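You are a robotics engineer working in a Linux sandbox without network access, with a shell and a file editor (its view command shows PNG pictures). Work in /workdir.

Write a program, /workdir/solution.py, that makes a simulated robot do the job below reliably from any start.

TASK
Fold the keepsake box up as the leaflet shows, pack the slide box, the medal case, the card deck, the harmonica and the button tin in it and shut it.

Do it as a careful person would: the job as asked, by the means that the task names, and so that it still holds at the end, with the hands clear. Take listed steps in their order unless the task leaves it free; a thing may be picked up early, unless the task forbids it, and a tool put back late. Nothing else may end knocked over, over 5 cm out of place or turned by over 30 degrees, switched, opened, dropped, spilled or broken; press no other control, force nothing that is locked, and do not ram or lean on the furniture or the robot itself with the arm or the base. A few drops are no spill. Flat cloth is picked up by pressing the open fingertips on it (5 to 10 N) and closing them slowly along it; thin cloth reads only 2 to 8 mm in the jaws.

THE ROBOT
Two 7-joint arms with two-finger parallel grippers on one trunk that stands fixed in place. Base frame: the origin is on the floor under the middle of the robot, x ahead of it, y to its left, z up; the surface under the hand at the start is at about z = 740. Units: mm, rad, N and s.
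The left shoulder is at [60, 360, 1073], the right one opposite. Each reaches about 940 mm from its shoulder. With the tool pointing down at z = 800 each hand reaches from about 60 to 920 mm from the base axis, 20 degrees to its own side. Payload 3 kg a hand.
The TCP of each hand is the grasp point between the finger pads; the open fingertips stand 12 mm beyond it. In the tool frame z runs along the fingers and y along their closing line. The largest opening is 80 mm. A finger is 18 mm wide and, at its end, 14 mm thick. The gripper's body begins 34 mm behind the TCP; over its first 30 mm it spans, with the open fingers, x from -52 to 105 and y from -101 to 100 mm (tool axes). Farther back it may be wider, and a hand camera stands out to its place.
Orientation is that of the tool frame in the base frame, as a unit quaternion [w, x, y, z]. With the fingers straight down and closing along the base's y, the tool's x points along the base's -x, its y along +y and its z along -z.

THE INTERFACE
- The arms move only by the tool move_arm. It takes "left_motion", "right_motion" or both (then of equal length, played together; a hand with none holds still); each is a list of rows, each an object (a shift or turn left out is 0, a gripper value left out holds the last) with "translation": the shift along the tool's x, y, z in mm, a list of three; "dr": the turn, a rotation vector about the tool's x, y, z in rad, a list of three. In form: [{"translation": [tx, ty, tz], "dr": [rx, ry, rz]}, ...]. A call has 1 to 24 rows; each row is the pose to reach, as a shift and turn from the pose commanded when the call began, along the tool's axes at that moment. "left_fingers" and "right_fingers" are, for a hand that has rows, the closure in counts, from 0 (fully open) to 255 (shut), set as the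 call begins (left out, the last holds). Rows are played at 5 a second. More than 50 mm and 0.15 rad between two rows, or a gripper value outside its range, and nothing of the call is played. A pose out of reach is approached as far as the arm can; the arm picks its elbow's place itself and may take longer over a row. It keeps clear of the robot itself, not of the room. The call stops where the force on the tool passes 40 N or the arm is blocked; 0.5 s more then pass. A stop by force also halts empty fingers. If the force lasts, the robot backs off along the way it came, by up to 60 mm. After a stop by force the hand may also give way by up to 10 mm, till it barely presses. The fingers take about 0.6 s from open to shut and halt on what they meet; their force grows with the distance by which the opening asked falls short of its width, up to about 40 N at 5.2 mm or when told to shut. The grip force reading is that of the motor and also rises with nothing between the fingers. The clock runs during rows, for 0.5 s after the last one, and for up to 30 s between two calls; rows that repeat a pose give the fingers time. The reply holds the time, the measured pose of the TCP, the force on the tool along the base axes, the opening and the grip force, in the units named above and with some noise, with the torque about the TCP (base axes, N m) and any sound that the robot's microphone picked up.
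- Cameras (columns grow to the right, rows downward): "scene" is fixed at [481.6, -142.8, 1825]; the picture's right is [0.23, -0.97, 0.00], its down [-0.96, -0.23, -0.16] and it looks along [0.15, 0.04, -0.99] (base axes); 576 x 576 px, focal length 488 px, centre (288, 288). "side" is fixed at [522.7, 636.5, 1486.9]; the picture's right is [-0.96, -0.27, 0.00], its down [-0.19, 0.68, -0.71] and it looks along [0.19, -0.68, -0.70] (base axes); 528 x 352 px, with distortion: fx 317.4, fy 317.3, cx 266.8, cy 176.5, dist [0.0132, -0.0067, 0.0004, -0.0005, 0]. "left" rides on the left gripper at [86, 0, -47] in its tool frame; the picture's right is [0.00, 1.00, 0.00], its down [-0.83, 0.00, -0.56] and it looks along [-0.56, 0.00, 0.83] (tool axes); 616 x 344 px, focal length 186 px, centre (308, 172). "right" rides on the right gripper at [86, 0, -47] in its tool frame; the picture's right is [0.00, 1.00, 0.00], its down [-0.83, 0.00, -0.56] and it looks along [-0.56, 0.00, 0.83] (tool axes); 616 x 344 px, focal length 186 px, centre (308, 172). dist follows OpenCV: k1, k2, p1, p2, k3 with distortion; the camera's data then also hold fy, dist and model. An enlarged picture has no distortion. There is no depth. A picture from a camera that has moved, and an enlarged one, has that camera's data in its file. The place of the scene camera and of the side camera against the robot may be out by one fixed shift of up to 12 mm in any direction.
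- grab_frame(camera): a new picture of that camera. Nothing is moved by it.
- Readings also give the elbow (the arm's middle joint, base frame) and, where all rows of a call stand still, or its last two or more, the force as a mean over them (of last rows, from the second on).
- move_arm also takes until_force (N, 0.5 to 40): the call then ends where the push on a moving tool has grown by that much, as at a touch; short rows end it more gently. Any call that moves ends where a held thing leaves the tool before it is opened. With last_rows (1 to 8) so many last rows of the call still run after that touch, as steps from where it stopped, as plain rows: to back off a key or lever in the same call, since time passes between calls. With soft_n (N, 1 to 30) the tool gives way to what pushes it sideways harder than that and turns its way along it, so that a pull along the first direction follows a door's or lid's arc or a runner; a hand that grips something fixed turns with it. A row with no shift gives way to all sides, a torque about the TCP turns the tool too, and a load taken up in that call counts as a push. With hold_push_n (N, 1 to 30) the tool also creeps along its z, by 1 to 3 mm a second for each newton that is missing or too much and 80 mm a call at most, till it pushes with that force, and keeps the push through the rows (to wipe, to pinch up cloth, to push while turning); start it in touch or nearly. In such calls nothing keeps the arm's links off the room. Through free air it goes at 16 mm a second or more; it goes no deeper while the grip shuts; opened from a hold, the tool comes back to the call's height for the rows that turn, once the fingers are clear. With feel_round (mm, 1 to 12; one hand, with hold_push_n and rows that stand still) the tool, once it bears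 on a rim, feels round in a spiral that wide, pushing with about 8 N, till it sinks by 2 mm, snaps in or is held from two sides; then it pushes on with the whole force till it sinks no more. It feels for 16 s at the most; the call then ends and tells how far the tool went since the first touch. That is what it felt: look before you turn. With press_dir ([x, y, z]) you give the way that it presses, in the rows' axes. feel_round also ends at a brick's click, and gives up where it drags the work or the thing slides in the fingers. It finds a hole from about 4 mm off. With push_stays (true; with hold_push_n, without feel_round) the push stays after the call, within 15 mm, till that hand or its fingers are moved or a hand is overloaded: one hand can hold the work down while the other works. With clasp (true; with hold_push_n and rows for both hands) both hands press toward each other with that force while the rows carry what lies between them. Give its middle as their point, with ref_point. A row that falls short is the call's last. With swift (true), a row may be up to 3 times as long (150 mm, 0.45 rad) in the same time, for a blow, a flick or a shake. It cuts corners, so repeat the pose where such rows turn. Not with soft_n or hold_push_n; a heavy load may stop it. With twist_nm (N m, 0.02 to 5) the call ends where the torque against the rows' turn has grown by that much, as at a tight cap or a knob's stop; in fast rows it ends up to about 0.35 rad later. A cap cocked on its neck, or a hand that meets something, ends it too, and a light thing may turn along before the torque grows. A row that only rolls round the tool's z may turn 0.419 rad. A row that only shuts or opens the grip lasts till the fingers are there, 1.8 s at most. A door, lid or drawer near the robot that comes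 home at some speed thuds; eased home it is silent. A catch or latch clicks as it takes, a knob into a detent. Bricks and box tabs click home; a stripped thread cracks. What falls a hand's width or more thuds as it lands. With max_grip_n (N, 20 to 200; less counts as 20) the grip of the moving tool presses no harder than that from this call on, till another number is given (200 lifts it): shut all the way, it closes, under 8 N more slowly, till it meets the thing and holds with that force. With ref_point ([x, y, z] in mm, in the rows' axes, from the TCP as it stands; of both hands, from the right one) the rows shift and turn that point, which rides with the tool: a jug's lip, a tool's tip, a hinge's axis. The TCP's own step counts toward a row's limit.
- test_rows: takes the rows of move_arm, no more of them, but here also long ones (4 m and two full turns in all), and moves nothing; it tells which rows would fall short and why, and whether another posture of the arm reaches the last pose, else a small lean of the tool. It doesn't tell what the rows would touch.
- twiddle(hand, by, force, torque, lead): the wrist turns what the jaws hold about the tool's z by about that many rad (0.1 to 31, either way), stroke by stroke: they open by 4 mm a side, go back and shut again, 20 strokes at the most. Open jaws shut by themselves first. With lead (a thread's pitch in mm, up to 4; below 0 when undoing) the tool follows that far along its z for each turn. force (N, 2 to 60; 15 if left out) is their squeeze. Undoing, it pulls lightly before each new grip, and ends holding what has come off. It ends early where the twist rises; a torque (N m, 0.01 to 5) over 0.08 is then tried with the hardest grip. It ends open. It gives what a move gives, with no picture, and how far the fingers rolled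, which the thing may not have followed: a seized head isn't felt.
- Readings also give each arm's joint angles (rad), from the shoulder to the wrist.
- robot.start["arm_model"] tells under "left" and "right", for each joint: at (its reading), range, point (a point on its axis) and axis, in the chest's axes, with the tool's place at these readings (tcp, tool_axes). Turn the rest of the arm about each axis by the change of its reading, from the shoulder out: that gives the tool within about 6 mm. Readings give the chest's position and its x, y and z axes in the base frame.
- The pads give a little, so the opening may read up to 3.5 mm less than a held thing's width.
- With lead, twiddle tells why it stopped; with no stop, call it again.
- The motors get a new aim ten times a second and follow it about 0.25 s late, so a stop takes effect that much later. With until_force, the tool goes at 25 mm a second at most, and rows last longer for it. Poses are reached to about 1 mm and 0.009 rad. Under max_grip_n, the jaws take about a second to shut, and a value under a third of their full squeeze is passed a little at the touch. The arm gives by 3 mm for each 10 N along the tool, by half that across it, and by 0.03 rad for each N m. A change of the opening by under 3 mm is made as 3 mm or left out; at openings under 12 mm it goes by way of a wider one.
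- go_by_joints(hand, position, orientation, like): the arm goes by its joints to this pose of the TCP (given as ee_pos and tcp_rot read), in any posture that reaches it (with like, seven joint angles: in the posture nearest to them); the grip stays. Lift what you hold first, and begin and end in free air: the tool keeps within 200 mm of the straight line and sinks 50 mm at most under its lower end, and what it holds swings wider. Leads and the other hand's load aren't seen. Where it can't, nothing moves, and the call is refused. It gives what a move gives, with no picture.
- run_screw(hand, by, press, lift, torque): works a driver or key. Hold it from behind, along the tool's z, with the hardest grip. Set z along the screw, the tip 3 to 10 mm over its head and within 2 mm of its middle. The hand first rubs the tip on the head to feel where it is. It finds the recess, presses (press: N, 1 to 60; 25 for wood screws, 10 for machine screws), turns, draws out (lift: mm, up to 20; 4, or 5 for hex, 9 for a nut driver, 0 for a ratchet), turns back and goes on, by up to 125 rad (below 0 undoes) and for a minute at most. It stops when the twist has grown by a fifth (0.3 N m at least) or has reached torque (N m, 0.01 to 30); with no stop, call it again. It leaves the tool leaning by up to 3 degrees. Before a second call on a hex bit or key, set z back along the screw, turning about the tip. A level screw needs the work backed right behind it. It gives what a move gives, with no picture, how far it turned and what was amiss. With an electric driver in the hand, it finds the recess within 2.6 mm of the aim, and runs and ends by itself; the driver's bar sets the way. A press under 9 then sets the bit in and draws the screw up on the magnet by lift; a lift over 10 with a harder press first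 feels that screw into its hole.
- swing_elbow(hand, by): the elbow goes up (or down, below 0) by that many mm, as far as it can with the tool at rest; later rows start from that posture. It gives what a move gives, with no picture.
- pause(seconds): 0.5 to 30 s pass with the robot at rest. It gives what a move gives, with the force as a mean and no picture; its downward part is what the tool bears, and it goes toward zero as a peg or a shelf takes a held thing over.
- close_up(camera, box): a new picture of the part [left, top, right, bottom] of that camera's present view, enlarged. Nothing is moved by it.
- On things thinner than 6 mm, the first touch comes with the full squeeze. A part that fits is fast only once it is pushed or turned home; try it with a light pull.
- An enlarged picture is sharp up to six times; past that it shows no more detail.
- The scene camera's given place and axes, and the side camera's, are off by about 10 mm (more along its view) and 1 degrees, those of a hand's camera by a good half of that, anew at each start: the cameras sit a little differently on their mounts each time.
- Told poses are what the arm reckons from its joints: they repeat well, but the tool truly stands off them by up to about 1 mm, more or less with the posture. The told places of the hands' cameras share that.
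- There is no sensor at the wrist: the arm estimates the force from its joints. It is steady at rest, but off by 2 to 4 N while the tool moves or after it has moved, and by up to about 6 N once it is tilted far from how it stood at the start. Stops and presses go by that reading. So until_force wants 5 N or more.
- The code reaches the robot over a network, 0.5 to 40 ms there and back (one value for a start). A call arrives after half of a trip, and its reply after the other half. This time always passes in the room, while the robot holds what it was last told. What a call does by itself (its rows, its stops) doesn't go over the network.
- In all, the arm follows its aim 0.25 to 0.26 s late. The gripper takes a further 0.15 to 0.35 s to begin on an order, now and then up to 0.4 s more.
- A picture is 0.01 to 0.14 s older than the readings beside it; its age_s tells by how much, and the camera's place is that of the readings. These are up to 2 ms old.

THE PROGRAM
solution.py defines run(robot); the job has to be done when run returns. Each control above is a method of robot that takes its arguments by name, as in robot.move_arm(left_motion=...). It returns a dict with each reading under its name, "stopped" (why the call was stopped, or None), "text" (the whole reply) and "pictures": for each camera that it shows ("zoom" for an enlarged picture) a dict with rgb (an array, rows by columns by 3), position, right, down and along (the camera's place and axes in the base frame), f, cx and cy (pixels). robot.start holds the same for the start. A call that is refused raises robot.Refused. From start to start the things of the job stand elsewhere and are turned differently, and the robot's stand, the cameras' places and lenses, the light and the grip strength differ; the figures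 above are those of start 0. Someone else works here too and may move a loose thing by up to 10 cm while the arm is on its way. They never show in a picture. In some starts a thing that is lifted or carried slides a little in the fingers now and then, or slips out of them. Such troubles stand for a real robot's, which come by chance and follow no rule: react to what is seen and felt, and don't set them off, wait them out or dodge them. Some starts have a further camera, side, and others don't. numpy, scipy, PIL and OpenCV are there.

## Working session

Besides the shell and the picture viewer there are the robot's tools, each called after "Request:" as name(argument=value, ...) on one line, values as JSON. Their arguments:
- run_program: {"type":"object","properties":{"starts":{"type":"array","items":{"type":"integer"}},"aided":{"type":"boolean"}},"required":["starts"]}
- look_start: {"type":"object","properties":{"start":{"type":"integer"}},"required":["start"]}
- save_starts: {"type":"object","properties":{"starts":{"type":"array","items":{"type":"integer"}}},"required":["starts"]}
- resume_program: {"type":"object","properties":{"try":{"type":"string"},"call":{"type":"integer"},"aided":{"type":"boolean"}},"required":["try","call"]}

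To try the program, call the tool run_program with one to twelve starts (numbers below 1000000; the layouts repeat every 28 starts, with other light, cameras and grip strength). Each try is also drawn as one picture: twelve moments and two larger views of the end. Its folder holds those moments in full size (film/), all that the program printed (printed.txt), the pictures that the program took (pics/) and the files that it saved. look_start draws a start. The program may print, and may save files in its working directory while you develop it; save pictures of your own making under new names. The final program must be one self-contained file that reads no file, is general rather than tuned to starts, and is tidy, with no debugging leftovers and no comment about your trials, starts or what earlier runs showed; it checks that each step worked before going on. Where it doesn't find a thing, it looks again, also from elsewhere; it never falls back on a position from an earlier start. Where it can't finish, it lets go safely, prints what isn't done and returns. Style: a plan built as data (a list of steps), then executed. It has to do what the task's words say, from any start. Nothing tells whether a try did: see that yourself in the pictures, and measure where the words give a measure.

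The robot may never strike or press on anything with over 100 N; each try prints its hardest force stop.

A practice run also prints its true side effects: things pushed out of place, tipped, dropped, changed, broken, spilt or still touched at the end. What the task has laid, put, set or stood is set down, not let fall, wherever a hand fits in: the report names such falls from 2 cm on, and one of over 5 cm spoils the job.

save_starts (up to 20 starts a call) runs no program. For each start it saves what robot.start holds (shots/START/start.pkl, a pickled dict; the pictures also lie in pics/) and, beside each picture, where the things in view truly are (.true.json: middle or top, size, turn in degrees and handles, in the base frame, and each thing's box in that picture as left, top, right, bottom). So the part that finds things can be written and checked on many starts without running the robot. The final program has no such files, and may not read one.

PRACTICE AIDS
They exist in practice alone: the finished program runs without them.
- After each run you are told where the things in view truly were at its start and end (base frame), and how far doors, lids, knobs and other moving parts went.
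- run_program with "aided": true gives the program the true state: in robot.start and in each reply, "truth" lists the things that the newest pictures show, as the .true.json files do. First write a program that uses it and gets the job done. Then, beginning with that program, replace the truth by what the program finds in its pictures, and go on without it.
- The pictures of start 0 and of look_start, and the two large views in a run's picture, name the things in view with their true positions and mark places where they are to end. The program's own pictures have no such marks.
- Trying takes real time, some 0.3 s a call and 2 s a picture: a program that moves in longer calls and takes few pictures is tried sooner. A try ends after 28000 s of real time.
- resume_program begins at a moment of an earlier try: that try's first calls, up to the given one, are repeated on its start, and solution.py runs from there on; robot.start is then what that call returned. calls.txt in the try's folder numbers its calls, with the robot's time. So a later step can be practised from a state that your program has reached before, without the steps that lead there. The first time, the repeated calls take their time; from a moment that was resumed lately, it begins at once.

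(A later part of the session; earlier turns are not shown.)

```bash
cd /workdir; cat src/a_base.py src/b_model.py
```

```text
"""Fold the keepsake box, pack the five keepsakes in it and shut it.

Lengths are in mm, angles in degrees, forces in N. All is worked out for a blank whose lid
lies to the robot's left; for one that lies the other way round, the room is mirrored.

The blank's own frame has its origin on the table under the middle of the base, x across the
blank (away from the robot) and y along it, from the front wall to the lid.
"""
from collections import namedtuple
from contextlib import suppress

import cv2
import numpy as np
from scipy.spatial.transform import Rotation

TABLE = 740.0
HANDS = ('left', 'right')
OTHER = {'left': 'right', 'right': 'left'}
SIDE = {'left': 1, 'right': -1}
SHOULDER = {hand: np.array([60.0, 360.0 * SIDE[hand], 1073.0]) for hand in HANDS}
REACH = 775.0                       # from the shoulder, in plan, with the fingers on the table
DOWN = np.diag([-1.0, 1.0, -1.0])   # fingers down, closing along y, camera toward the robot
UP = np.array([0.0, 0.0, 1.0])
TIP = 11.7                          # the fingertips' end, beyond the TCP
FINGER = 13.5                       # a fingertip's thickness
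HALF_FINGER = 8.75                  # half its width


class Stopped(Exception):
    """A move ended short of its goal."""


class GiveUp(Exception):
    """A step could not be done."""


def turn(axis, angle):
    """The rotation by angle about a unit axis."""
    x, y, z = axis
    cross = np.array([[0, -z, y], [z, 0, -x], [-y, x, 0]], float)
    angle = np.radians(angle)
    return np.eye(3) + np.sin(angle) * cross + (1 - np.cos(angle)) * cross @ cross


def rx(angle):
    return turn((1, 0, 0), angle)


def ry(angle):
    return turn((0, 1, 0), angle)


def rz(angle):
    return turn((0, 0, 1), angle)


def unit(angle):
    return np.array([np.cos(np.radians(angle)), np.sin(np.radians(angle))])


def heading(vector):
    return float(np.degrees(np.arctan2(vector[1], vector[0])))


def wrap(angle, period=360.0):
    return (angle + period / 2) % period - period / 2


def reach(hand, point):
    return float(np.linalg.norm((np.asarray(point)[:2] - SHOULDER[hand][:2])))


def tip_pose(point, rotation, x=0.0, y=0.0):
    """The pose that brings the point (x, y) of the plane of the fingertips to point."""
    return np.asarray(point, float) - rotation @ [x, y, TIP], rotation


def raised(pose, height):
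    return pose[0] + UP * height, pose[1]


# ---------------------------------------------------------------------------------- the arms

class Arms:
    """Moves the hands to poses (position, rotation) given in the base frame."""

    def __init__(self, robot):
        self.robot = robot
        self.reply = robot.start
        self.flip = np.eye(3)
        self.name = {hand: hand for hand in HANDS}
        self.aim = {hand: self.pose(hand) for hand in HANDS}
        self.clicks = 0

    def mirror(self):
        """From now on, see the room mirrored left to right."""
        self.flip = np.diag([1.0, -1.0, 1.0])
        self.name = OTHER
        old = self.aim
        self.aim = {OTHER[hand]: (self.flip @ p, self.flip @ r @ self.flip) for hand, (p, r) in old.items()}

    def read(self, hand, what):
        return self.reply[f'{self.name[hand]}_{what}']

    def pose(self, hand):
        w, x, y, z = self.read(hand, 'tcp_rot')
        rotation = Rotation.from_quat([x, y, z, w]).as_matrix()
        return self.flip @ self.read(hand, 'ee_pos'), self.flip @ rotation @ self.flip

    def force(self, hand):
        return self.flip @ self.read(hand, 'contact_force')

    def gap(self, hand):
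        return self.read(hand, 'finger_gap')

    def call(self, control, **options):
        self.reply = getattr(self.robot, control)(**options)
        self.clicks += str(self.reply.get('heard', '')).count('click')

    def pause(self, seconds):
        self.call('pause', seconds=seconds)
        if self.reply['stopped']:
            self.aim = {hand: self.pose(hand) for hand in HANDS}
            raise Stopped(self.reply['stopped'])

    def picture(self, hand):
        """A picture from the hand at rest in free air."""
        self.pause(0.5)
        self.aim[hand] = self.pose(hand)
        return self.robot.grab_frame(camera=self.name[hand])['pictures'][self.name[hand]]

    def play(self, hand, poses, gap=None, **options):
        """One call of move_arm, with a row for each pose."""
        name = self.name[hand]
        if gap is not None:
            options[f'{name}_fingers'] = int(round(255 * (1 - np.clip(gap, 0, 80) / 80)))
        for _ in range(10):
            origin, axes = self.aim[hand]
            rows = [{'translation': (self.flip @ axes.T @ (p - origin)).tolist(),
                     'dr': Rotation.from_matrix(self.flip @ axes.T @ r @ self.flip).as_rotvec().tolist()}
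                    for p, r in poses]
            self.call('move_arm', **{f'{name}_motion': rows}, **options)
            why = self.reply['stopped']
            if not why and any(key.startswith(name) and 'out of reach' in key for key in self.reply):
                why = 'out of reach'
            if not why:
                self.aim[hand] = poses[-1]
                return
            here = self.aim[hand] = self.pose(hand)
            if 'held thing left' not in why:
                break
            nearest = np.argmin([np.linalg.norm(p - here[0]) + 100 * np.linalg.norm(r - here[1]) for p, r in poses])
            poses = poses[nearest:]
        raise Stopped(why)

    def move(self, hand, poses, gap=None, step=40.0, swing=7.5, **options):
        """Go through the poses in straight lines, in rows of at most step mm and swing degrees."""
        rows = []
        p0, r0 = self.aim[hand]
        for p, r in poses:
            spin = Rotation.from_matrix(r0.T @ r).as_rotvec()
            span = max(np.linalg.norm(p - p0) / step, np.degrees(np.linalg.norm(spin)) / swing)
            count = max(1, int(np.ceil(span - 1e-6)))
            for part in np.arange(1, count + 1) / count:
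                rows.append((p0 + (p - p0) * part, r0 @ Rotation.from_rotvec(spin * part).as_matrix()))
            p0, r0 = p, r
        for first in range(0, len(rows), 24):
            self.play(hand, rows[first:first + 24], gap, **options)

    def shift(self, hand, offset, gap=None, **options):
        p, r = self.aim[hand]
        self.move(hand, [(p + offset, r)], gap, **options)

    def grip(self, hand, gap, rows=4, **options):
        """Open or shut the fingers. A jolt as they meet something is no reason to stop."""
        pose = self.aim[hand]
        try:
            self.play(hand, [pose] * rows, gap, **options)
        except Stopped:
            self.play(hand, [pose] * rows, gap, **options)

    def touch(self, hand, pose, force=7):
        """Go slowly to pose; True if the hand met something on the way."""
        try:
            self.move(hand, [pose], step=5, until_force=force)
        except Stopped:
            return True
        return False

    def inward(self, hand):
        way = (SHOULDER[hand] - self.aim[hand][0]) * [1, 1, 0]
        return way / np.linalg.norm(way)

    def trim(self, hand, wanted, limit):
        """The shift that brings the force on the tool toward wanted, given how the arm yields."""
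        shift = (self.force(hand) - wanted) * [0.13, 0.13, 0.3]
        shift -= 0.22 * shift[2] * self.inward(hand)
        return shift * min(1.0, limit / (np.linalg.norm(shift) + 1e-9))

    def bear(self, hand, wanted, limit=3.5, steps=12):
        """Sink in small steps till the force on the tool is as wanted."""
        for _ in range(steps):
            if self.force(hand)[2] > wanted[2] - 2:
                return
            self.shift(hand, self.trim(hand, wanted, limit), step=1.2)

    def rise(self, hand, height, gap=None):
        """Go straight up out of a contact."""
        self.shift(hand, UP * height, gap)
        self.aim[hand] = self.pose(hand)

    def lift(self, hand, height, gap=None):
        """Rise till the TCP is at least height above the table."""
        rise = TABLE + height - self.aim[hand][0][2]
        if rise > 1:
            self.shift(hand, UP * rise, gap)

    def travel(self, hand, pose, gap=None, height=105.0):
        """Go to pose over the top of everything, turning the wrist by way of its middle."""
        p0, r0 = self.aim[hand]
        p1, r1 = pose
        way = []
        if p0[2] < TABLE + height - 1:
            self.lift(hand, height)
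            p0 = self.aim[hand][0]
        above = np.append(p1[:2], max(p1[2], TABLE + height))
        start, end = heading(-r0[:, 0]), heading(-r1[:, 0])
        if abs(end - start) > 130:
            way.append(((p0 + above) / 2, rz((start + end) / 2) @ DOWN))
        way.append((above, r1))
        if above[2] > p1[2]:
            way.append(pose)
        self.move(hand, way, gap)

    def park(self, hand):
        """Wait to the side, where the other arm has room. Going by the joints also sets the elbow straight."""
        name, spot = self.name[hand], np.array([350.0, 410.0 * SIDE[hand], TABLE + 230])
        if np.linalg.norm(self.aim[hand][0] - spot) < 8:
            return
        self.lift(hand, 130)
        swing = -0.17 * SIDE[name]
        try:
            self.call('go_by_joints', hand=name, position=(self.flip @ spot).tolist(), orientation=[0, 0, 1, 0],
                      like=[swing, -0.68, 0, 2.98, 0, 0.85, swing])
        except self.robot.Refused:
            self.travel(hand, (spot, DOWN))
        self.aim[hand] = self.pose(hand)
        if self.reply['stopped']:
            raise Stopped(self.reply['stopped'])

    def tuck_elbow(self, hand):
        """Raise an elbow that has swung far out, where it could meet a wall."""
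        if abs(self.read(hand, 'elbow')[1]) > 430:
            with suppress(self.robot.Refused):
                self.call('swing_elbow', hand=self.name[hand], by=100)
                self.aim[hand] = self.pose(hand)

    def take_turn(self, hand):
        """Get the other arm out of the way, and straighten this one if its elbow has wandered."""
        self.park(OTHER[hand])
        self.straighten(hand)

    def straighten(self, hand):
        if abs(self.read(hand, 'joint angles')[2]) > 0.7:
            self.park(hand)


# --------------------------------------------------------------------------------- the blank

Panel = namedtuple('Panel', 'parent hinge out length pieces')     # the pieces are convex outlines


def both_halves(half):
    return half + [(-x, y) for x, y in reversed(half)]


def cut_blank():
    """The panels of the flat blank, each after the one that it hangs on."""
    def strip(parent, start, end, half_widths, *more):
        outline = both_halves(list(zip(half_widths, (start, end))))
        return Panel(parent, (0, start), (0, np.sign(end)), abs(end - start), [outline, *more])

    tabs = [[(s * 38, -212), (s * 73, -212), (s * 73, -217), (s * 38, -217)] for s in (-1, 1)]
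    panels = {
        'base': Panel(None, None, None, None, [both_halves([(101.6, -106.5), (101.6, 106.5)])]),
        'front wall': strip('base', -106.5, -157.6, (101.6, 101.6)),
        'wall top': strip('front wall', -157.6, -164.1, (98.8, 98.8)),
        'inner wall': strip('wall top', -164.1, -214.0, (99.0, 96.2), *tabs),
        'back wall': strip('base', 106.5, 157.6, (101.6, 101.6)),
        'lid': strip('back wall', 157.6, 360.5, (97.0, 97.0)),
        'flap': strip('lid', 360.5, 404.6, (93.0, 80.5)),
    }
    for name, s in (('near', -1), ('far', 1)):
        side = [(101.6, -103.2), (153.0, -103.2), (153.0, 103.2), (101.6, 103.2)]
        panels[f'{name} side'] = Panel('base', (s * 101.6, 0), (s, 0), 51.4, [[(s * x, y) for x, y in side]])
        for end, e in (('front', -1), ('back', 1)):
            ear = [(104.8, 103.2), (150.8, 103.2), (150.8, 144.0), (140.5, 163.0), (104.8, 163.0)]
            panels[f'{name} {end} ear'] = Panel(f'{name} side', (s * 127, e * 103.2), (0, e), 59.8,
                                                [[(s * x, e * y) for x, y in ear]])
        wing = [(97.0, 163.0), (114.0, 171.5), (129.0, 190.0), (140.2, 212.0), (140.2, 338.5), (97.0, 355.5)]
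        panels[f'{name} wing'] = Panel('lid', (s * 97, 240), (s, 0), 43.2, [[(s * x, y) for x, y in wing]])
    return panels


PANELS = cut_blank()
HINGES = [name for name, panel in PANELS.items() if panel.parent]
INDEX = {name: 3 + i for i, name in enumerate(HINGES)}     # a state is x, y, yaw and the hinges' angles
HALF_CARD = 1.5


def rim(outline, spacing=9.0):
    """Points round a panel's outline, the outline's direction at each, and which are corners."""
    corners = np.array([(x, y, 0.0) for x, y in outline])
    points, ways, is_corner = [], [], []
    for a, b in zip(corners, np.roll(corners, -1, axis=0)):
        length = np.linalg.norm(b - a)
        count = max(2, int(round(length / spacing)))
        points += [a + (b - a) * i / count for i in range(count)]
        ways += [(b - a) / length] * count
        is_corner += [True] + [False] * (count - 1)
    return np.array(points), np.array(ways), np.array(is_corner)


RIMS = [(i, rim(outline)) for i, panel in enumerate(PANELS.values()) for outline in panel.pieces]
RIM_POINT, RIM_WAY, RIM_CORNER = (np.concatenate(part) for part in zip(*(parts for _, parts in RIMS)))
RIM_PANEL = np.concatenate([np.full(len(parts[0]), i) for i, parts in RIMS])
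RIM_PARTS = np.split(np.arange(len(RIM_POINT)), np.cumsum([len(parts[0]) for _, parts in RIMS])[:-1])


def unfold(state):
    """Where each panel lies: its rotation and its offset, as two arrays."""
    placed = {'base': (rz(state[2]), np.array([state[0], state[1], TABLE + HALF_CARD]))}
    for name in HINGES:
        panel = PANELS[name]
        rotation, offset = placed[panel.parent]
        angle = state[INDEX[name]]
        if angle:
            fold = turn((panel.out[1], -panel.out[0], 0), angle)
            hinge = np.array([*panel.hinge, 0.0])
            rotation, offset = rotation @ fold, offset + rotation @ (hinge - fold @ hinge)
        placed[name] = rotation, offset
    return tuple(np.array(part) for part in zip(*placed.values()))


def place(frames, points, panels):
    rotations, offsets = frames
    return np.einsum('nij,nj->ni', rotations[panels], points) + offsets[panels]


def faces(state):
    """The rim points of the card's lower and upper faces."""
    frames = unfold(state)
    middle = place(frames, RIM_POINT, RIM_PANEL)
    normal = HALF_CARD * frames[0][RIM_PANEL, :, 2]
    return np.stack([middle - normal, middle + normal])


def distance_to_blank(points, pose):
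    """The least distance, in plan, from the points to a flat blank at pose."""
    local = (points - pose[:2]) @ rz(pose[2])[:2, :2]
    return min(np.linalg.norm(np.maximum(abs(local - middle) - half, 0), axis=1).min()
               for middle, half in (((0, 0), (153, 160)), ((0, 257), (140, 93)), ((0, 93.5), (97, 309.5))))


class Blank:
    """What is known of the blank: where it lies and how far each crease is bent."""

    def __init__(self):
        self.state = np.zeros(3 + len(HINGES))

    def __getitem__(self, hinge):
        return float(self.state[INDEX[hinge]])

    def __setitem__(self, hinge, angle):
        self.state[INDEX[hinge]] = angle

    @property
    def yaw(self):
        return float(self.state[2])

    @property
    def axes(self):
        return rz(self.yaw)

    @property
    def height(self):
        return float(faces(self.state)[..., 2].max()) - TABLE

    def point(self, x, y, z=0.0):
        return np.array([self.state[0], self.state[1], TABLE]) + self.axes @ [x, y, z]

    def local(self, points):
        return (points - self.point(0, 0)) @ self.axes
```

```bash
cd /workdir; cat src/g_fold.py
```

```text
# The roll of the inner wall: y and z of the inner fingertip's edge, the hand's lean and its gap.
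ROLL = ((-150, 70, 36, 45), (-122, 58, 36, 45), (-99, 57, 36, 45), (-85, 61, 36, 45), (-72.5, 64, 36, 45),
        (-68, 53, 27, 46), (-68.5, 43.5, 19, 42.5), (-72, 34.5, 11, 37.5), (-76, 26, 3, 33))

# The tucking in of the flap: the angles of the lid and the flap that the fingers are set for.
TUCK = ((73, 15), (73, 35), (73, 55), (73, 75), (73, 92), (74, 112), (78, 110), (81, 106), (83, 101))


def along_front(angle):
    """The direction, as (y, z), of a front panel that has been raised by angle."""
    return unit(180 - angle)


class Job(Bench):
    """The steps of the leaflet, and the packing."""

    def raise_panel(self, name, aim, least):
        """Fold a panel up till it stays at about aim, and at least at least."""
        hand = self.hand_for(self.blank.point(*PANELS[name].hinge))

        def poses():
            crease = Crease(self.blank, name, hand)
            return [crease.above(-170, 82), crease.above(-5, 72)]

        goal, swept = aim / SET, None
        for _ in range(14):
            self.arms.take_turn(hand)
            self.look(hand, poses, {name: (-4, 124)}, gap=80)
            crease = Crease(self.blank, name, hand)
            if crease.angle > least:
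                return
            if swept == goal:
                goal = min(goal + (aim - crease.angle) / SET, 178)
            if name != 'near side' and self.off_place() > (25 if reach(hand, crease.origin) < REACH - 15 else 12):
                self.settle()
                swept = None
                continue
            pinch = Pinch(self.arms, hand, crease, self.gain[hand])
            try:
                swept = pinch.sweep(goal) if crease.length * unit(crease.angle)[1] > 23 else pinch.climb()
            except Stopped:
                swept = None
            pinch.leave()
        raise GiveUp(f'the {name} does not stay up')

    def crease_sides(self):
        """Press both side walls far over, so that they stay upright."""
        self.settle(leeway=20)
        self.hold_down('left', 240)
        for name in ('far side', 'near side'):
            def poses():
                crease = Crease(self.blank, name, 'right')
                return [crease.above(-150, 90), crease.above(0, 85)]

            ears = [name.replace('side', end + ' ear') for end in ('front', 'back')]
            self.look('right', poses, {name: (40, 124)}, gap=0)
            for goal in (160, 164, 168):
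                if self.blank[name] < 90:
                    self.press_over('right', Crease(self.blank, name, 'right'), goal)
                    self.blank[ears[0]] = self.blank[ears[1]] = -42
                    self.look('right', poses, {name: (40, 124), ears[1]: (-56, 4)})
            if self.blank[name] < 84:
                raise GiveUp(f'the {name} leans out')
        self.release()

    def press_over(self, hand, crease, goal, most=31):
        """Push a standing wall inward with shut fingers, then press on its edge till it is at goal."""
        arms = self.arms

        def pose(angle, radius, off=0.0):
            out, height = radius * unit(angle) + (HALF_CARD + off) * unit(angle - 90)
            return crease.pose(crease.point(out, HALF_CARD + height), 0, 0)

        start = pose(crease.angle, 43, 11)
        arms.move(hand, [raised(start, 45), start])
        zero = arms.force(hand)
        arms.move(hand, [pose(90, 43), pose(105, 43), pose(120, 46), pose(130, 52), pose(135, 56)], step=8)
        for _ in range(14):
            height = arms.pose(hand)[0][2] - TIP - TABLE - 2.8
            angle = 180 - np.degrees(np.arcsin(np.clip(height / crease.length, 0, 1)))
            if angle > goal:
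                break
            shift = arms.trim(hand, zero + most * UP, 3.5)
            lead = (crease.point(crease.length * unit(angle + 3)[0] + FINGER - 5, 0) - arms.pose(hand)[0]) @ crease.out
            arms.move(hand, [(arms.aim[hand][0] + shift + (np.clip(lead, -3, 3) - shift @ crease.out) * crease.out,
                              crease.level)] * 3)
        arms.pause(4)
        arms.move(hand, [pose(150, 47), pose(135, 43), pose(120, 43), pose(105, 43), pose(90, 43, 3)], step=6)
        arms.rise(hand, 45)

    def fold_ears(self, end, aim):
        """Swing the two ears of one end in, while the other hand keeps the blank down."""
        hand, sign = ('left', 1) if end == 'back' else ('right', -1)
        self.settle(leeway=20)
        self.hold_down(OTHER[hand], -185 if end == 'back' else 220)
        for side, across in (('far', 1), ('near', -1)):
            name = f'{side} {end} ear'

            def pose(angle, off=0.0):
                rotation = self.blank.axes @ rx(-20 * sign) @ DOWN
                along, normal = unit(angle - 90), unit(angle)
                spot = (42 if angle > 0 else 30) * along - (HALF_CARD + off) * normal
                spot[0] -= HALF_FINGER * np.clip(5 * normal[0], -1, 1)
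                if angle < 0:
                    spot[0] = 59.8 * along[0] - HALF_CARD - HALF_FINGER - off
                point = self.blank.point(across * (101.6 - spot[0]), sign * (103.2 - spot[1]), 20)
                return tip_pose(point, rotation, y=-sign * FINGER)

            def poses():
                return [self.hover(across * 90, sign * 110, 110)]

            for attempt in range(4):
                self.look(hand, poses, {name: (-56, 100)}, gap=0)
                if self.blank[name] > 45:
                    break
                if attempt == 3:
                    raise GiveUp(f'the {name} does not stay in')
                first = min(self.blank[name] - 6, -10)
                self.arms.move(hand, [raised(pose(first, 6), 60), pose(first, 6)])
                goal = aim / SET
                path = (first / 2, 1, 10, 20, 30, 45, 60, 75, 90, 105, 120, 135, goal)
                self.arms.move(hand, [pose(angle) for angle in path], step=7)
                self.arms.pause(4)
                self.arms.move(hand, [pose(angle) for angle in (130, 110, 90, 75)], step=8)
                self.arms.rise(hand, 60)
                self.blank[name], self.blank[f'{side} side'] = aim, 89
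            self.blank[name] = aim
        self.arms.park(hand)
        self.release()

    def look_at_front(self, spans):
        self.arms.straighten('right')
        self.look('right', lambda: [self.hover(0, -240, 100), self.hover(0, -140, 130)], spans, gap=56)

    def raise_front(self):
        """Lift the front wall, with the standing inner wall as its handle."""
        arms, blank = self.arms, self.blank
        self.settle(leeway=20)
        self.hold_down('left', 220)
        for _ in range(4):
            self.look_at_front({'front wall': (-2, 94), 'wall top': (10, 110)})
            low = blank['front wall']
            if low > 33:
                return

            def pose(angle, out=0.0):
                handle = 75 + angle / 3
                y, z = [-106.5, HALF_CARD] + 51.1 * along_front(angle) + (36.5 + out) * along_front(handle)
                return blank.point(0, y, z), blank.axes @ rx(90 - handle) @ DOWN

            arms.move('right', [raised(pose(low, 45), 30), pose(low, 45), pose(low)])
            arms.grip('right', 0, rows=6, max_grip_n=20)
            if 1 < arms.gap('right') < 6:
                arms.move('right', [pose(angle) for angle in np.linspace(low, 88, 8)], step=4)
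                arms.pause(4)
                arms.move('right', [pose(75), pose(62)], step=5)
                blank['front wall'], blank['wall top'] = 46, 43
            arms.grip('right', 44, max_grip_n=200)
            arms.rise('right', 60)
        raise GiveUp('the front wall does not stay up')

    def jaws(self, y, z, lean, gap):
        """The pose with the right hand astride the front wall, its inner fingertip's edge at (y, z)."""
        return tip_pose(self.blank.point(0, y, z), self.blank.axes @ rx(lean) @ DOWN, y=gap / 2)

    def roll_inner_wall(self):
        """Stand the front wall up with the outer finger, and roll the inner wall down with the inner one."""
        if not self.holder:
            self.hold_down('left', 220)
        self.arms.travel('right', self.jaws(-172, 80, 36, 45), gap=45, height=135)
        for y, z, lean, gap in ROLL:
            self.arms.move('right', [self.jaws(y, z, lean, gap)], gap, step=6, swing=3.5)
        self.release()

    def astride(self, lean):
        """The pose with the double wall deep between the fingers."""
        return self.blank.point(0, -103.2, 26), self.blank.axes @ rx(lean) @ DOWN

    def press_wall(self, gap, strokes=0, force=28):
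        """Press on the double wall with the palm. Each stroke draws its top inward, while the fingers give way."""
        arms = self.arms
        arms.grip('right', gap, max_grip_n=200)
        arms.move('right', [self.astride(0)], swing=4)
        wanted = arms.force('right') + force * UP
        arms.bear('right', wanted, limit=3)
        for stroke in range(1, strokes + 1):
            arms.shift('right', self.blank.axes @ [0, 3, 0], gap + 4 * min(stroke, 3), step=1)
            arms.bear('right', wanted, limit=2, steps=2)
        arms.pause(3)
        arms.shift('right', UP * (self.astride(0)[0] - arms.aim['right'][0])[2], gap, step=4)

    def seat_tabs(self):
        """Pinch the double wall and rock the hand, which works the tabs into their slots, till they click."""
        arms = self.arms
        arms.move('right', [self.jaws(-78, 14, -12, 35)], gap=35, step=8, swing=3.5)
        for _ in range(4):
            arms.move('right', [self.astride(-12)] * 5, gap=0, step=3, max_grip_n=24)
            for _ in range(4):
                if not arms.clicks:
                    arms.move('right', [self.astride(lean) for lean in (3, 3, -12, -12)], swing=2)
            if not arms.clicks and arms.gap('right') > 14:
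                self.press_wall(arms.gap('right') + 6, strokes=6)
            elif not arms.clicks:
                self.press_wall(15, strokes=2)
                self.press_wall(10)
                self.press_wall(13)
            if arms.clicks:
                self.press_wall(32, force=33)
                break
        else:
            arms.grip('right', 80)
        arms.rise('right', 70)

    def lock_front(self):
        """Roll the inner wall over the ears, and press its tabs into their slots."""
        arms, blank = self.arms, self.blank
        for attempt in range(5):
            if attempt or not self.holder:
                self.look_at_front({'front wall': (30, 94), 'inner wall': (0, 110)})
            if blank['front wall'] < 82:
                arms.clicks = 0
                self.roll_inner_wall()
            else:
                arms.travel('right', self.jaws(-70, 30, 0, 50), gap=50)
            blank['front wall'], blank['wall top'], blank['inner wall'] = 89, 70, 50
            self.seat_tabs()
            if arms.clicks:
                blank['wall top'] = blank['inner wall'] = 90
                self.look_at_front({'front wall': (30, 94)})
                if blank['front wall'] > 82:
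                    return
        raise GiveUp('the tabs of the front wall do not catch')

    # ---- packing

    def is_packed(self, name):
        corners = self.blank.local(THINGS[name].body(self.places[name]))
        return bool((abs(corners[:, :2]) < 104).all())

    def pack(self, name):
        """Lay a keepsake in its place in the box."""
        arms, blank = self.arms, self.blank
        x, y, yaw = THINGS[name].spot
        for attempt in range(10):
            hand = self.approach(name)
            if not self.take(hand, name):
                continue

            def pose(height=0.0, nudge=0.0):
                return self.hover(*([x, y] + nudge * unit(yaw)), 12 + height, -yaw * SIDE[hand])

            arms.shift(hand, 15 * UP, step=8)
            self.look(hand, lambda: [self.hover(0, 0, 72), pose(60)])
            if not self.holds(hand, name):
                self.held = None
                self.seek(name)
                continue
            if attempt < 5 and not self.is_centred(hand, name):
                arms.move(hand, [self.hover(0, 0, 72)])
                if not self.is_centred(hand, name):
                    self.put_down(hand, name, self.places[name], clearance=62)
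                    continue
            for nudge in (0, 7, -7, 14, -14):
                arms.move(hand, [pose(arms.aim[hand][0][2] - pose()[0][2], nudge)])
                if self.lower(hand, name, pose(0, nudge)):
                    break
            else:
                raise Stopped(f'the {name} does not go down in the box')
            self.places[name] = np.append(blank.point(x, y)[:2], blank.yaw + yaw)
            if not self.sight(name, [self.view(hand)], lambda spot: self.floor_at(spot) > 0, 3.0):
                self.seek(name)
            if self.is_packed(name):
                self.packed.add(name)
                return
        raise GiveUp(f'the {name} is not in the box')

    # ---- the lid

    def lid_point(self, back, lid, length):
        """The point (y, z) that lies at length along the lid."""
        return [106.5, HALF_CARD] + 51.1 * unit(back) + length * unit(back + lid)

    def look_at_lid(self, hand):
        self.arms.take_turn(hand)
        self.look(hand, lambda: [self.hover(-200, 160 + 100 * SIDE[hand], 260)],
                  {'back wall': (0, 90), 'lid': (0, 70)}, gap=50)

    def on_flap(self, back, lid, lean, pull=0.0, out=0.0):
        """The pose of a hand that holds the flap, at these angles of the back wall, the lid and the hand."""
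        y, z = self.lid_point(back, lid, 203.5 + pull) + (30 + out) * unit(90 + lean)
        return self.blank.point(-30, y, z), self.blank.axes @ rx(lean) @ ry(-15) @ DOWN

    def take_flap(self, hand):
        """Grip the flap, and return the angles at which it is held."""
        back, lid = self.blank['back wall'], self.blank['lid']
        angles = back, lid, min(55, back + lid + self.blank['flap'] - 75)
        self.arms.move(hand, [self.on_flap(*angles, out=70), self.on_flap(*angles)])
        self.arms.grip(hand, 0, rows=6, max_grip_n=20)
        self.check_flap(hand)
        return angles

    def check_flap(self, hand):
        if not 1 < self.arms.gap(hand) < 7:
            raise Stopped('the flap is not in the fingers')

    def swing_lid(self, hand, first, last, pull=0.0):
        """Swing the held flap from the first angles to the last, on an arc that is wider than the lid's by pull."""
        self.blank['back wall'] = 28        # where it springs back to, should the hand have to let go
        for stretch in np.split(np.linspace(0, 1, 31)[1:], 10):
            way = [first + np.subtract(last, first) * [part, min(1, 3.5 * part), part] for part in stretch]
            self.arms.move(hand, [self.on_flap(*angles, pull) for angles in way], step=14)
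            self.arms.tuck_elbow(hand)
            self.check_flap(hand)

    def fold_back_wall(self):
        """Fold the back wall up and, since it does not stay up by itself, lay it open again for the packing.

        The box is held down and the lid kept taut, so that the wall's crease gives and not the lid's.
        """
        arms, blank = self.arms, self.blank
        upright, flat = (91, 0, 38), (0.5, 0, -17)
        self.look_at_lid('left')
        self.hold_down('right', -103.2, z=54, lean=25, force=22)
        self.look('left', lambda: [self.hover(-70, 330, blank.height + 75)], gap=50)
        self.swing_lid('left', self.take_flap('left'), upright, pull=4)
        arms.pause(4)
        self.swing_lid('left', upright, flat, pull=2)
        arms.pause(4)
        arms.grip('left', 50, max_grip_n=200)
        arms.move('left', [self.on_flap(*flat, out=70)])
        blank['back wall'] = 2
        self.release()
        self.look_at_lid('left')

    def draw_box_along(self, *place):
        """Draw the box by its front wall to where both hands reach the lid."""
        self.choose_work_place(*place)
        self.drag('right', lambda: self.hover(0, -103.2, 38), 9.5, 15)

    def backing(self, x, y, z, lean):
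        """The left hand's pose for leaning its shut fingers on the box from behind."""
        return tip_pose(self.blank.point(x, y, z), self.blank.axes @ rx(-lean) @ rz(-90) @ DOWN, x=-HALF_FINGER)

    def raise_lid(self):
        """Stand the back wall and the lid up, and back them with the left hand."""
        arms, blank = self.arms, self.blank
        self.look_at_lid('right')
        upright = 88, 8, 50
        self.swing_lid('right', self.take_flap('right'), upright)
        self.holder = 'left'
        blank['back wall'], blank['lid'], blank['flap'] = 86, 6, 47
        arms.move('left', [self.backing(-65, 220, 130, 55)], gap=0)
        arms.move('left', [self.backing(-65, 120, 112, 55), self.backing(-65, 104, 112, 55)], step=12)
        arms.pause(2)
        arms.grip('right', 60, max_grip_n=200)
        arms.move('right', [self.on_flap(*upright, out=55)], gap=80)
        self.look('right', lambda: [self.hover(-40, -90, 260)], {'lid': (-4, 36)})

    def straddle(self, lid, flap, back=45.0, gap=None, lean=None):
        """The right hand's pose and gap with one fingertip on the lid and the other on the flap."""
        on_lid = self.lid_point(88, lid, 203 - back) + HALF_CARD * unit(lid - 2)
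        on_flap = self.lid_point(88, lid, 203) + 22 * unit(88 + lid + flap) + HALF_CARD * unit(lid + flap - 2)
        gap = gap or float(np.linalg.norm(on_lid - on_flap))
        lean = heading(on_lid - on_flap) if lean is None else lean
        return tip_pose(self.blank.point(35, *on_lid), self.blank.axes @ rx(lean) @ DOWN, y=gap / 2), gap

    def lid_slope(self):
        """Look by how many degrees the lid stands open."""
        self.blank['back wall'], self.blank['flap'] = 88, 87
        self.look('right', lambda: [self.hover(-120, -95, 170)], {'lid': (56, 100), 'back wall': (36, 90)}, gap=80)
        if self.blank['back wall'] < 70:
            raise GiveUp('the back wall has not come up')
        return 180 - self.blank['back wall'] - self.blank['lid']

    def tuck_flap(self):
        """Bring the lid down and tuck its flap in behind the front wall, with the left hand as a stop for the box."""
        arms, blank = self.arms, self.blank
        if not self.holder:
            self.raise_lid()
        position, rotation = arms.aim['left']
        behind = blank.local(position + rotation @ [-HALF_FINGER, 0, TIP])[1] + 18
        start = tip_pose(blank.point(35, behind, 237), blank.axes @ rx(-8) @ DOWN, y=40)
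        arms.travel('right', raised(start, 60), height=325)
        if arms.touch('right', start, 9):
            raise Stopped('the fingers do not pass the top of the lid')
        arms.move('right', [self.straddle(lid, 105, 18 + lid / 5, 80, -8)[0] for lid in (8, 16, 24, 32)], step=12)
        arms.move('left', [self.backing(-65, 122, 112, 55), self.backing(30, 122, 40, 35),
                           self.backing(30, 109.3, 40, 35)], step=12)
        for _ in range(3):
            arms.move('right', [self.straddle(lid, 105, 25, 80, -10)[0] for lid in (40, 48, 56, 62, 68, 73)], step=12)
            for lid, flap in TUCK:
                pose, gap = self.straddle(lid, flap)
                arms.move('right', [pose] * 2, gap, step=10, swing=3.5)
            pose, gap = self.straddle(*TUCK[-1], gap=gap + 8)
            arms.move('right', [pose] * 3, gap)
            arms.rise('right', 110)
            blank['lid'] = 86
            if self.lid_slope() < 14:
                return
            arms.lift('right', 230)
        raise GiveUp('the flap does not go in')

    def press_lid(self):
        """Press the lid flush with the walls."""
        arms = self.arms
        for _ in range(3):
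            arms.travel('right', self.hover(0, -60, 85), gap=0, height=135)
            arms.touch('right', self.hover(0, -60, 53), 14)
            arms.pause(4)
            arms.rise('right', 60)
            if self.holder:
                self.holder = None
                arms.shift('left', self.blank.axes @ [0, 60, 0])
                arms.park('left')
            self.blank['lid'] = 92
            if self.lid_slope() < 3.5:
                return
        raise GiveUp('the lid does not stay shut')

    def let_go(self):
        """Put down what is held, open the fingers and take both hands clear, the one that holds the blank last."""
        arms = self.arms
        for hand in sorted(HANDS, key=lambda hand: hand == self.holder):
            try:
                if self.held and self.held[0] == hand and self.holds(hand, self.held[1]):
                    name = self.held[1]
                    self.put_down(hand, name, self.places[name], clearance=62)
                if arms.gap(hand) > 1:
                    arms.grip(hand, 80, max_grip_n=200)
                if hand != self.holder:
                    arms.lift(hand, self.blank.height + 50)
                arms.park(hand)
            except (Stopped, GiveUp):
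                continue
        self.held = self.holder = None

    def stand_clear(self):
        for hand in HANDS:
            self.arms.park(hand)


PLAN = [
    ('find the blank', Job.find_blank),
    ('tune the left camera', Job.tune_camera, 'left'),
    ('tune the right camera', Job.tune_camera, 'right'),
    ('find the keepsakes', Job.survey),
    ('make room', Job.make_room, 120, 600, 630, -30),
    ('raise the near side wall', Job.raise_panel, 'near side', 73, 62),
    ('draw the blank into reach', Job.settle),
    ('raise the far side wall', Job.raise_panel, 'far side', 73, 62),
    ('crease the side walls upright', Job.crease_sides),
    ('fold the back ears in', Job.fold_ears, 'back', 88),
    ('fold the front ears in', Job.fold_ears, 'front', 85),
    ('shift the blank till the wings lie on the table', Job.shift_blank, 150, 600, 700, -30),
    ('crease the inner wall', Job.raise_panel, 'wall top', 66, 52),
    ('raise the front wall', Job.raise_front),
    ('roll the inner wall into its slots', Job.lock_front),
    ('raise the far wing', Job.raise_panel, 'far wing', 97, 91),
    ('raise the near wing', Job.raise_panel, 'near wing', 97, 91),
    ('raise the flap', Job.raise_panel, 'flap', 58, 48),
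    ('draw the box into reach', Job.shift_blank, 150, 600, 655, -30),
    ('fold the back wall up and open it again', Job.fold_back_wall),
    *[(f'pack the {name}', Job.pack, name) for name in THINGS],
    ('draw the box along', Job.draw_box_along, 112, 620, 660, -205),
    ('raise the back wall and the lid', Job.raise_lid),
    ('bring the lid down and tuck its flap in', Job.tuck_flap),
    ('press the lid shut', Job.press_lid),
    ('take the hands clear', Job.stand_clear),
]


def carry_out(job, action, arguments, tries=3):
    """Do one step; where a move of it is stopped, let go and begin it anew."""
    for _ in range(tries):
        try:
            return action(job, *arguments)
        except Stopped as stop:
            why = stop
            job.let_go()
    raise GiveUp(why)


def run(robot):
    job = Job(robot)
    for number, (_, action, *arguments) in enumerate(PLAN):
        try:
            carry_out(job, action, arguments)
        except (GiveUp, robot.Refused) as why:
            job.let_go()
            print(f'Gave up: {why}. Not done: ' + '; '.join(step[0] for step in PLAN[number:]))
            return
    print('The box is folded, packed and shut.')
```

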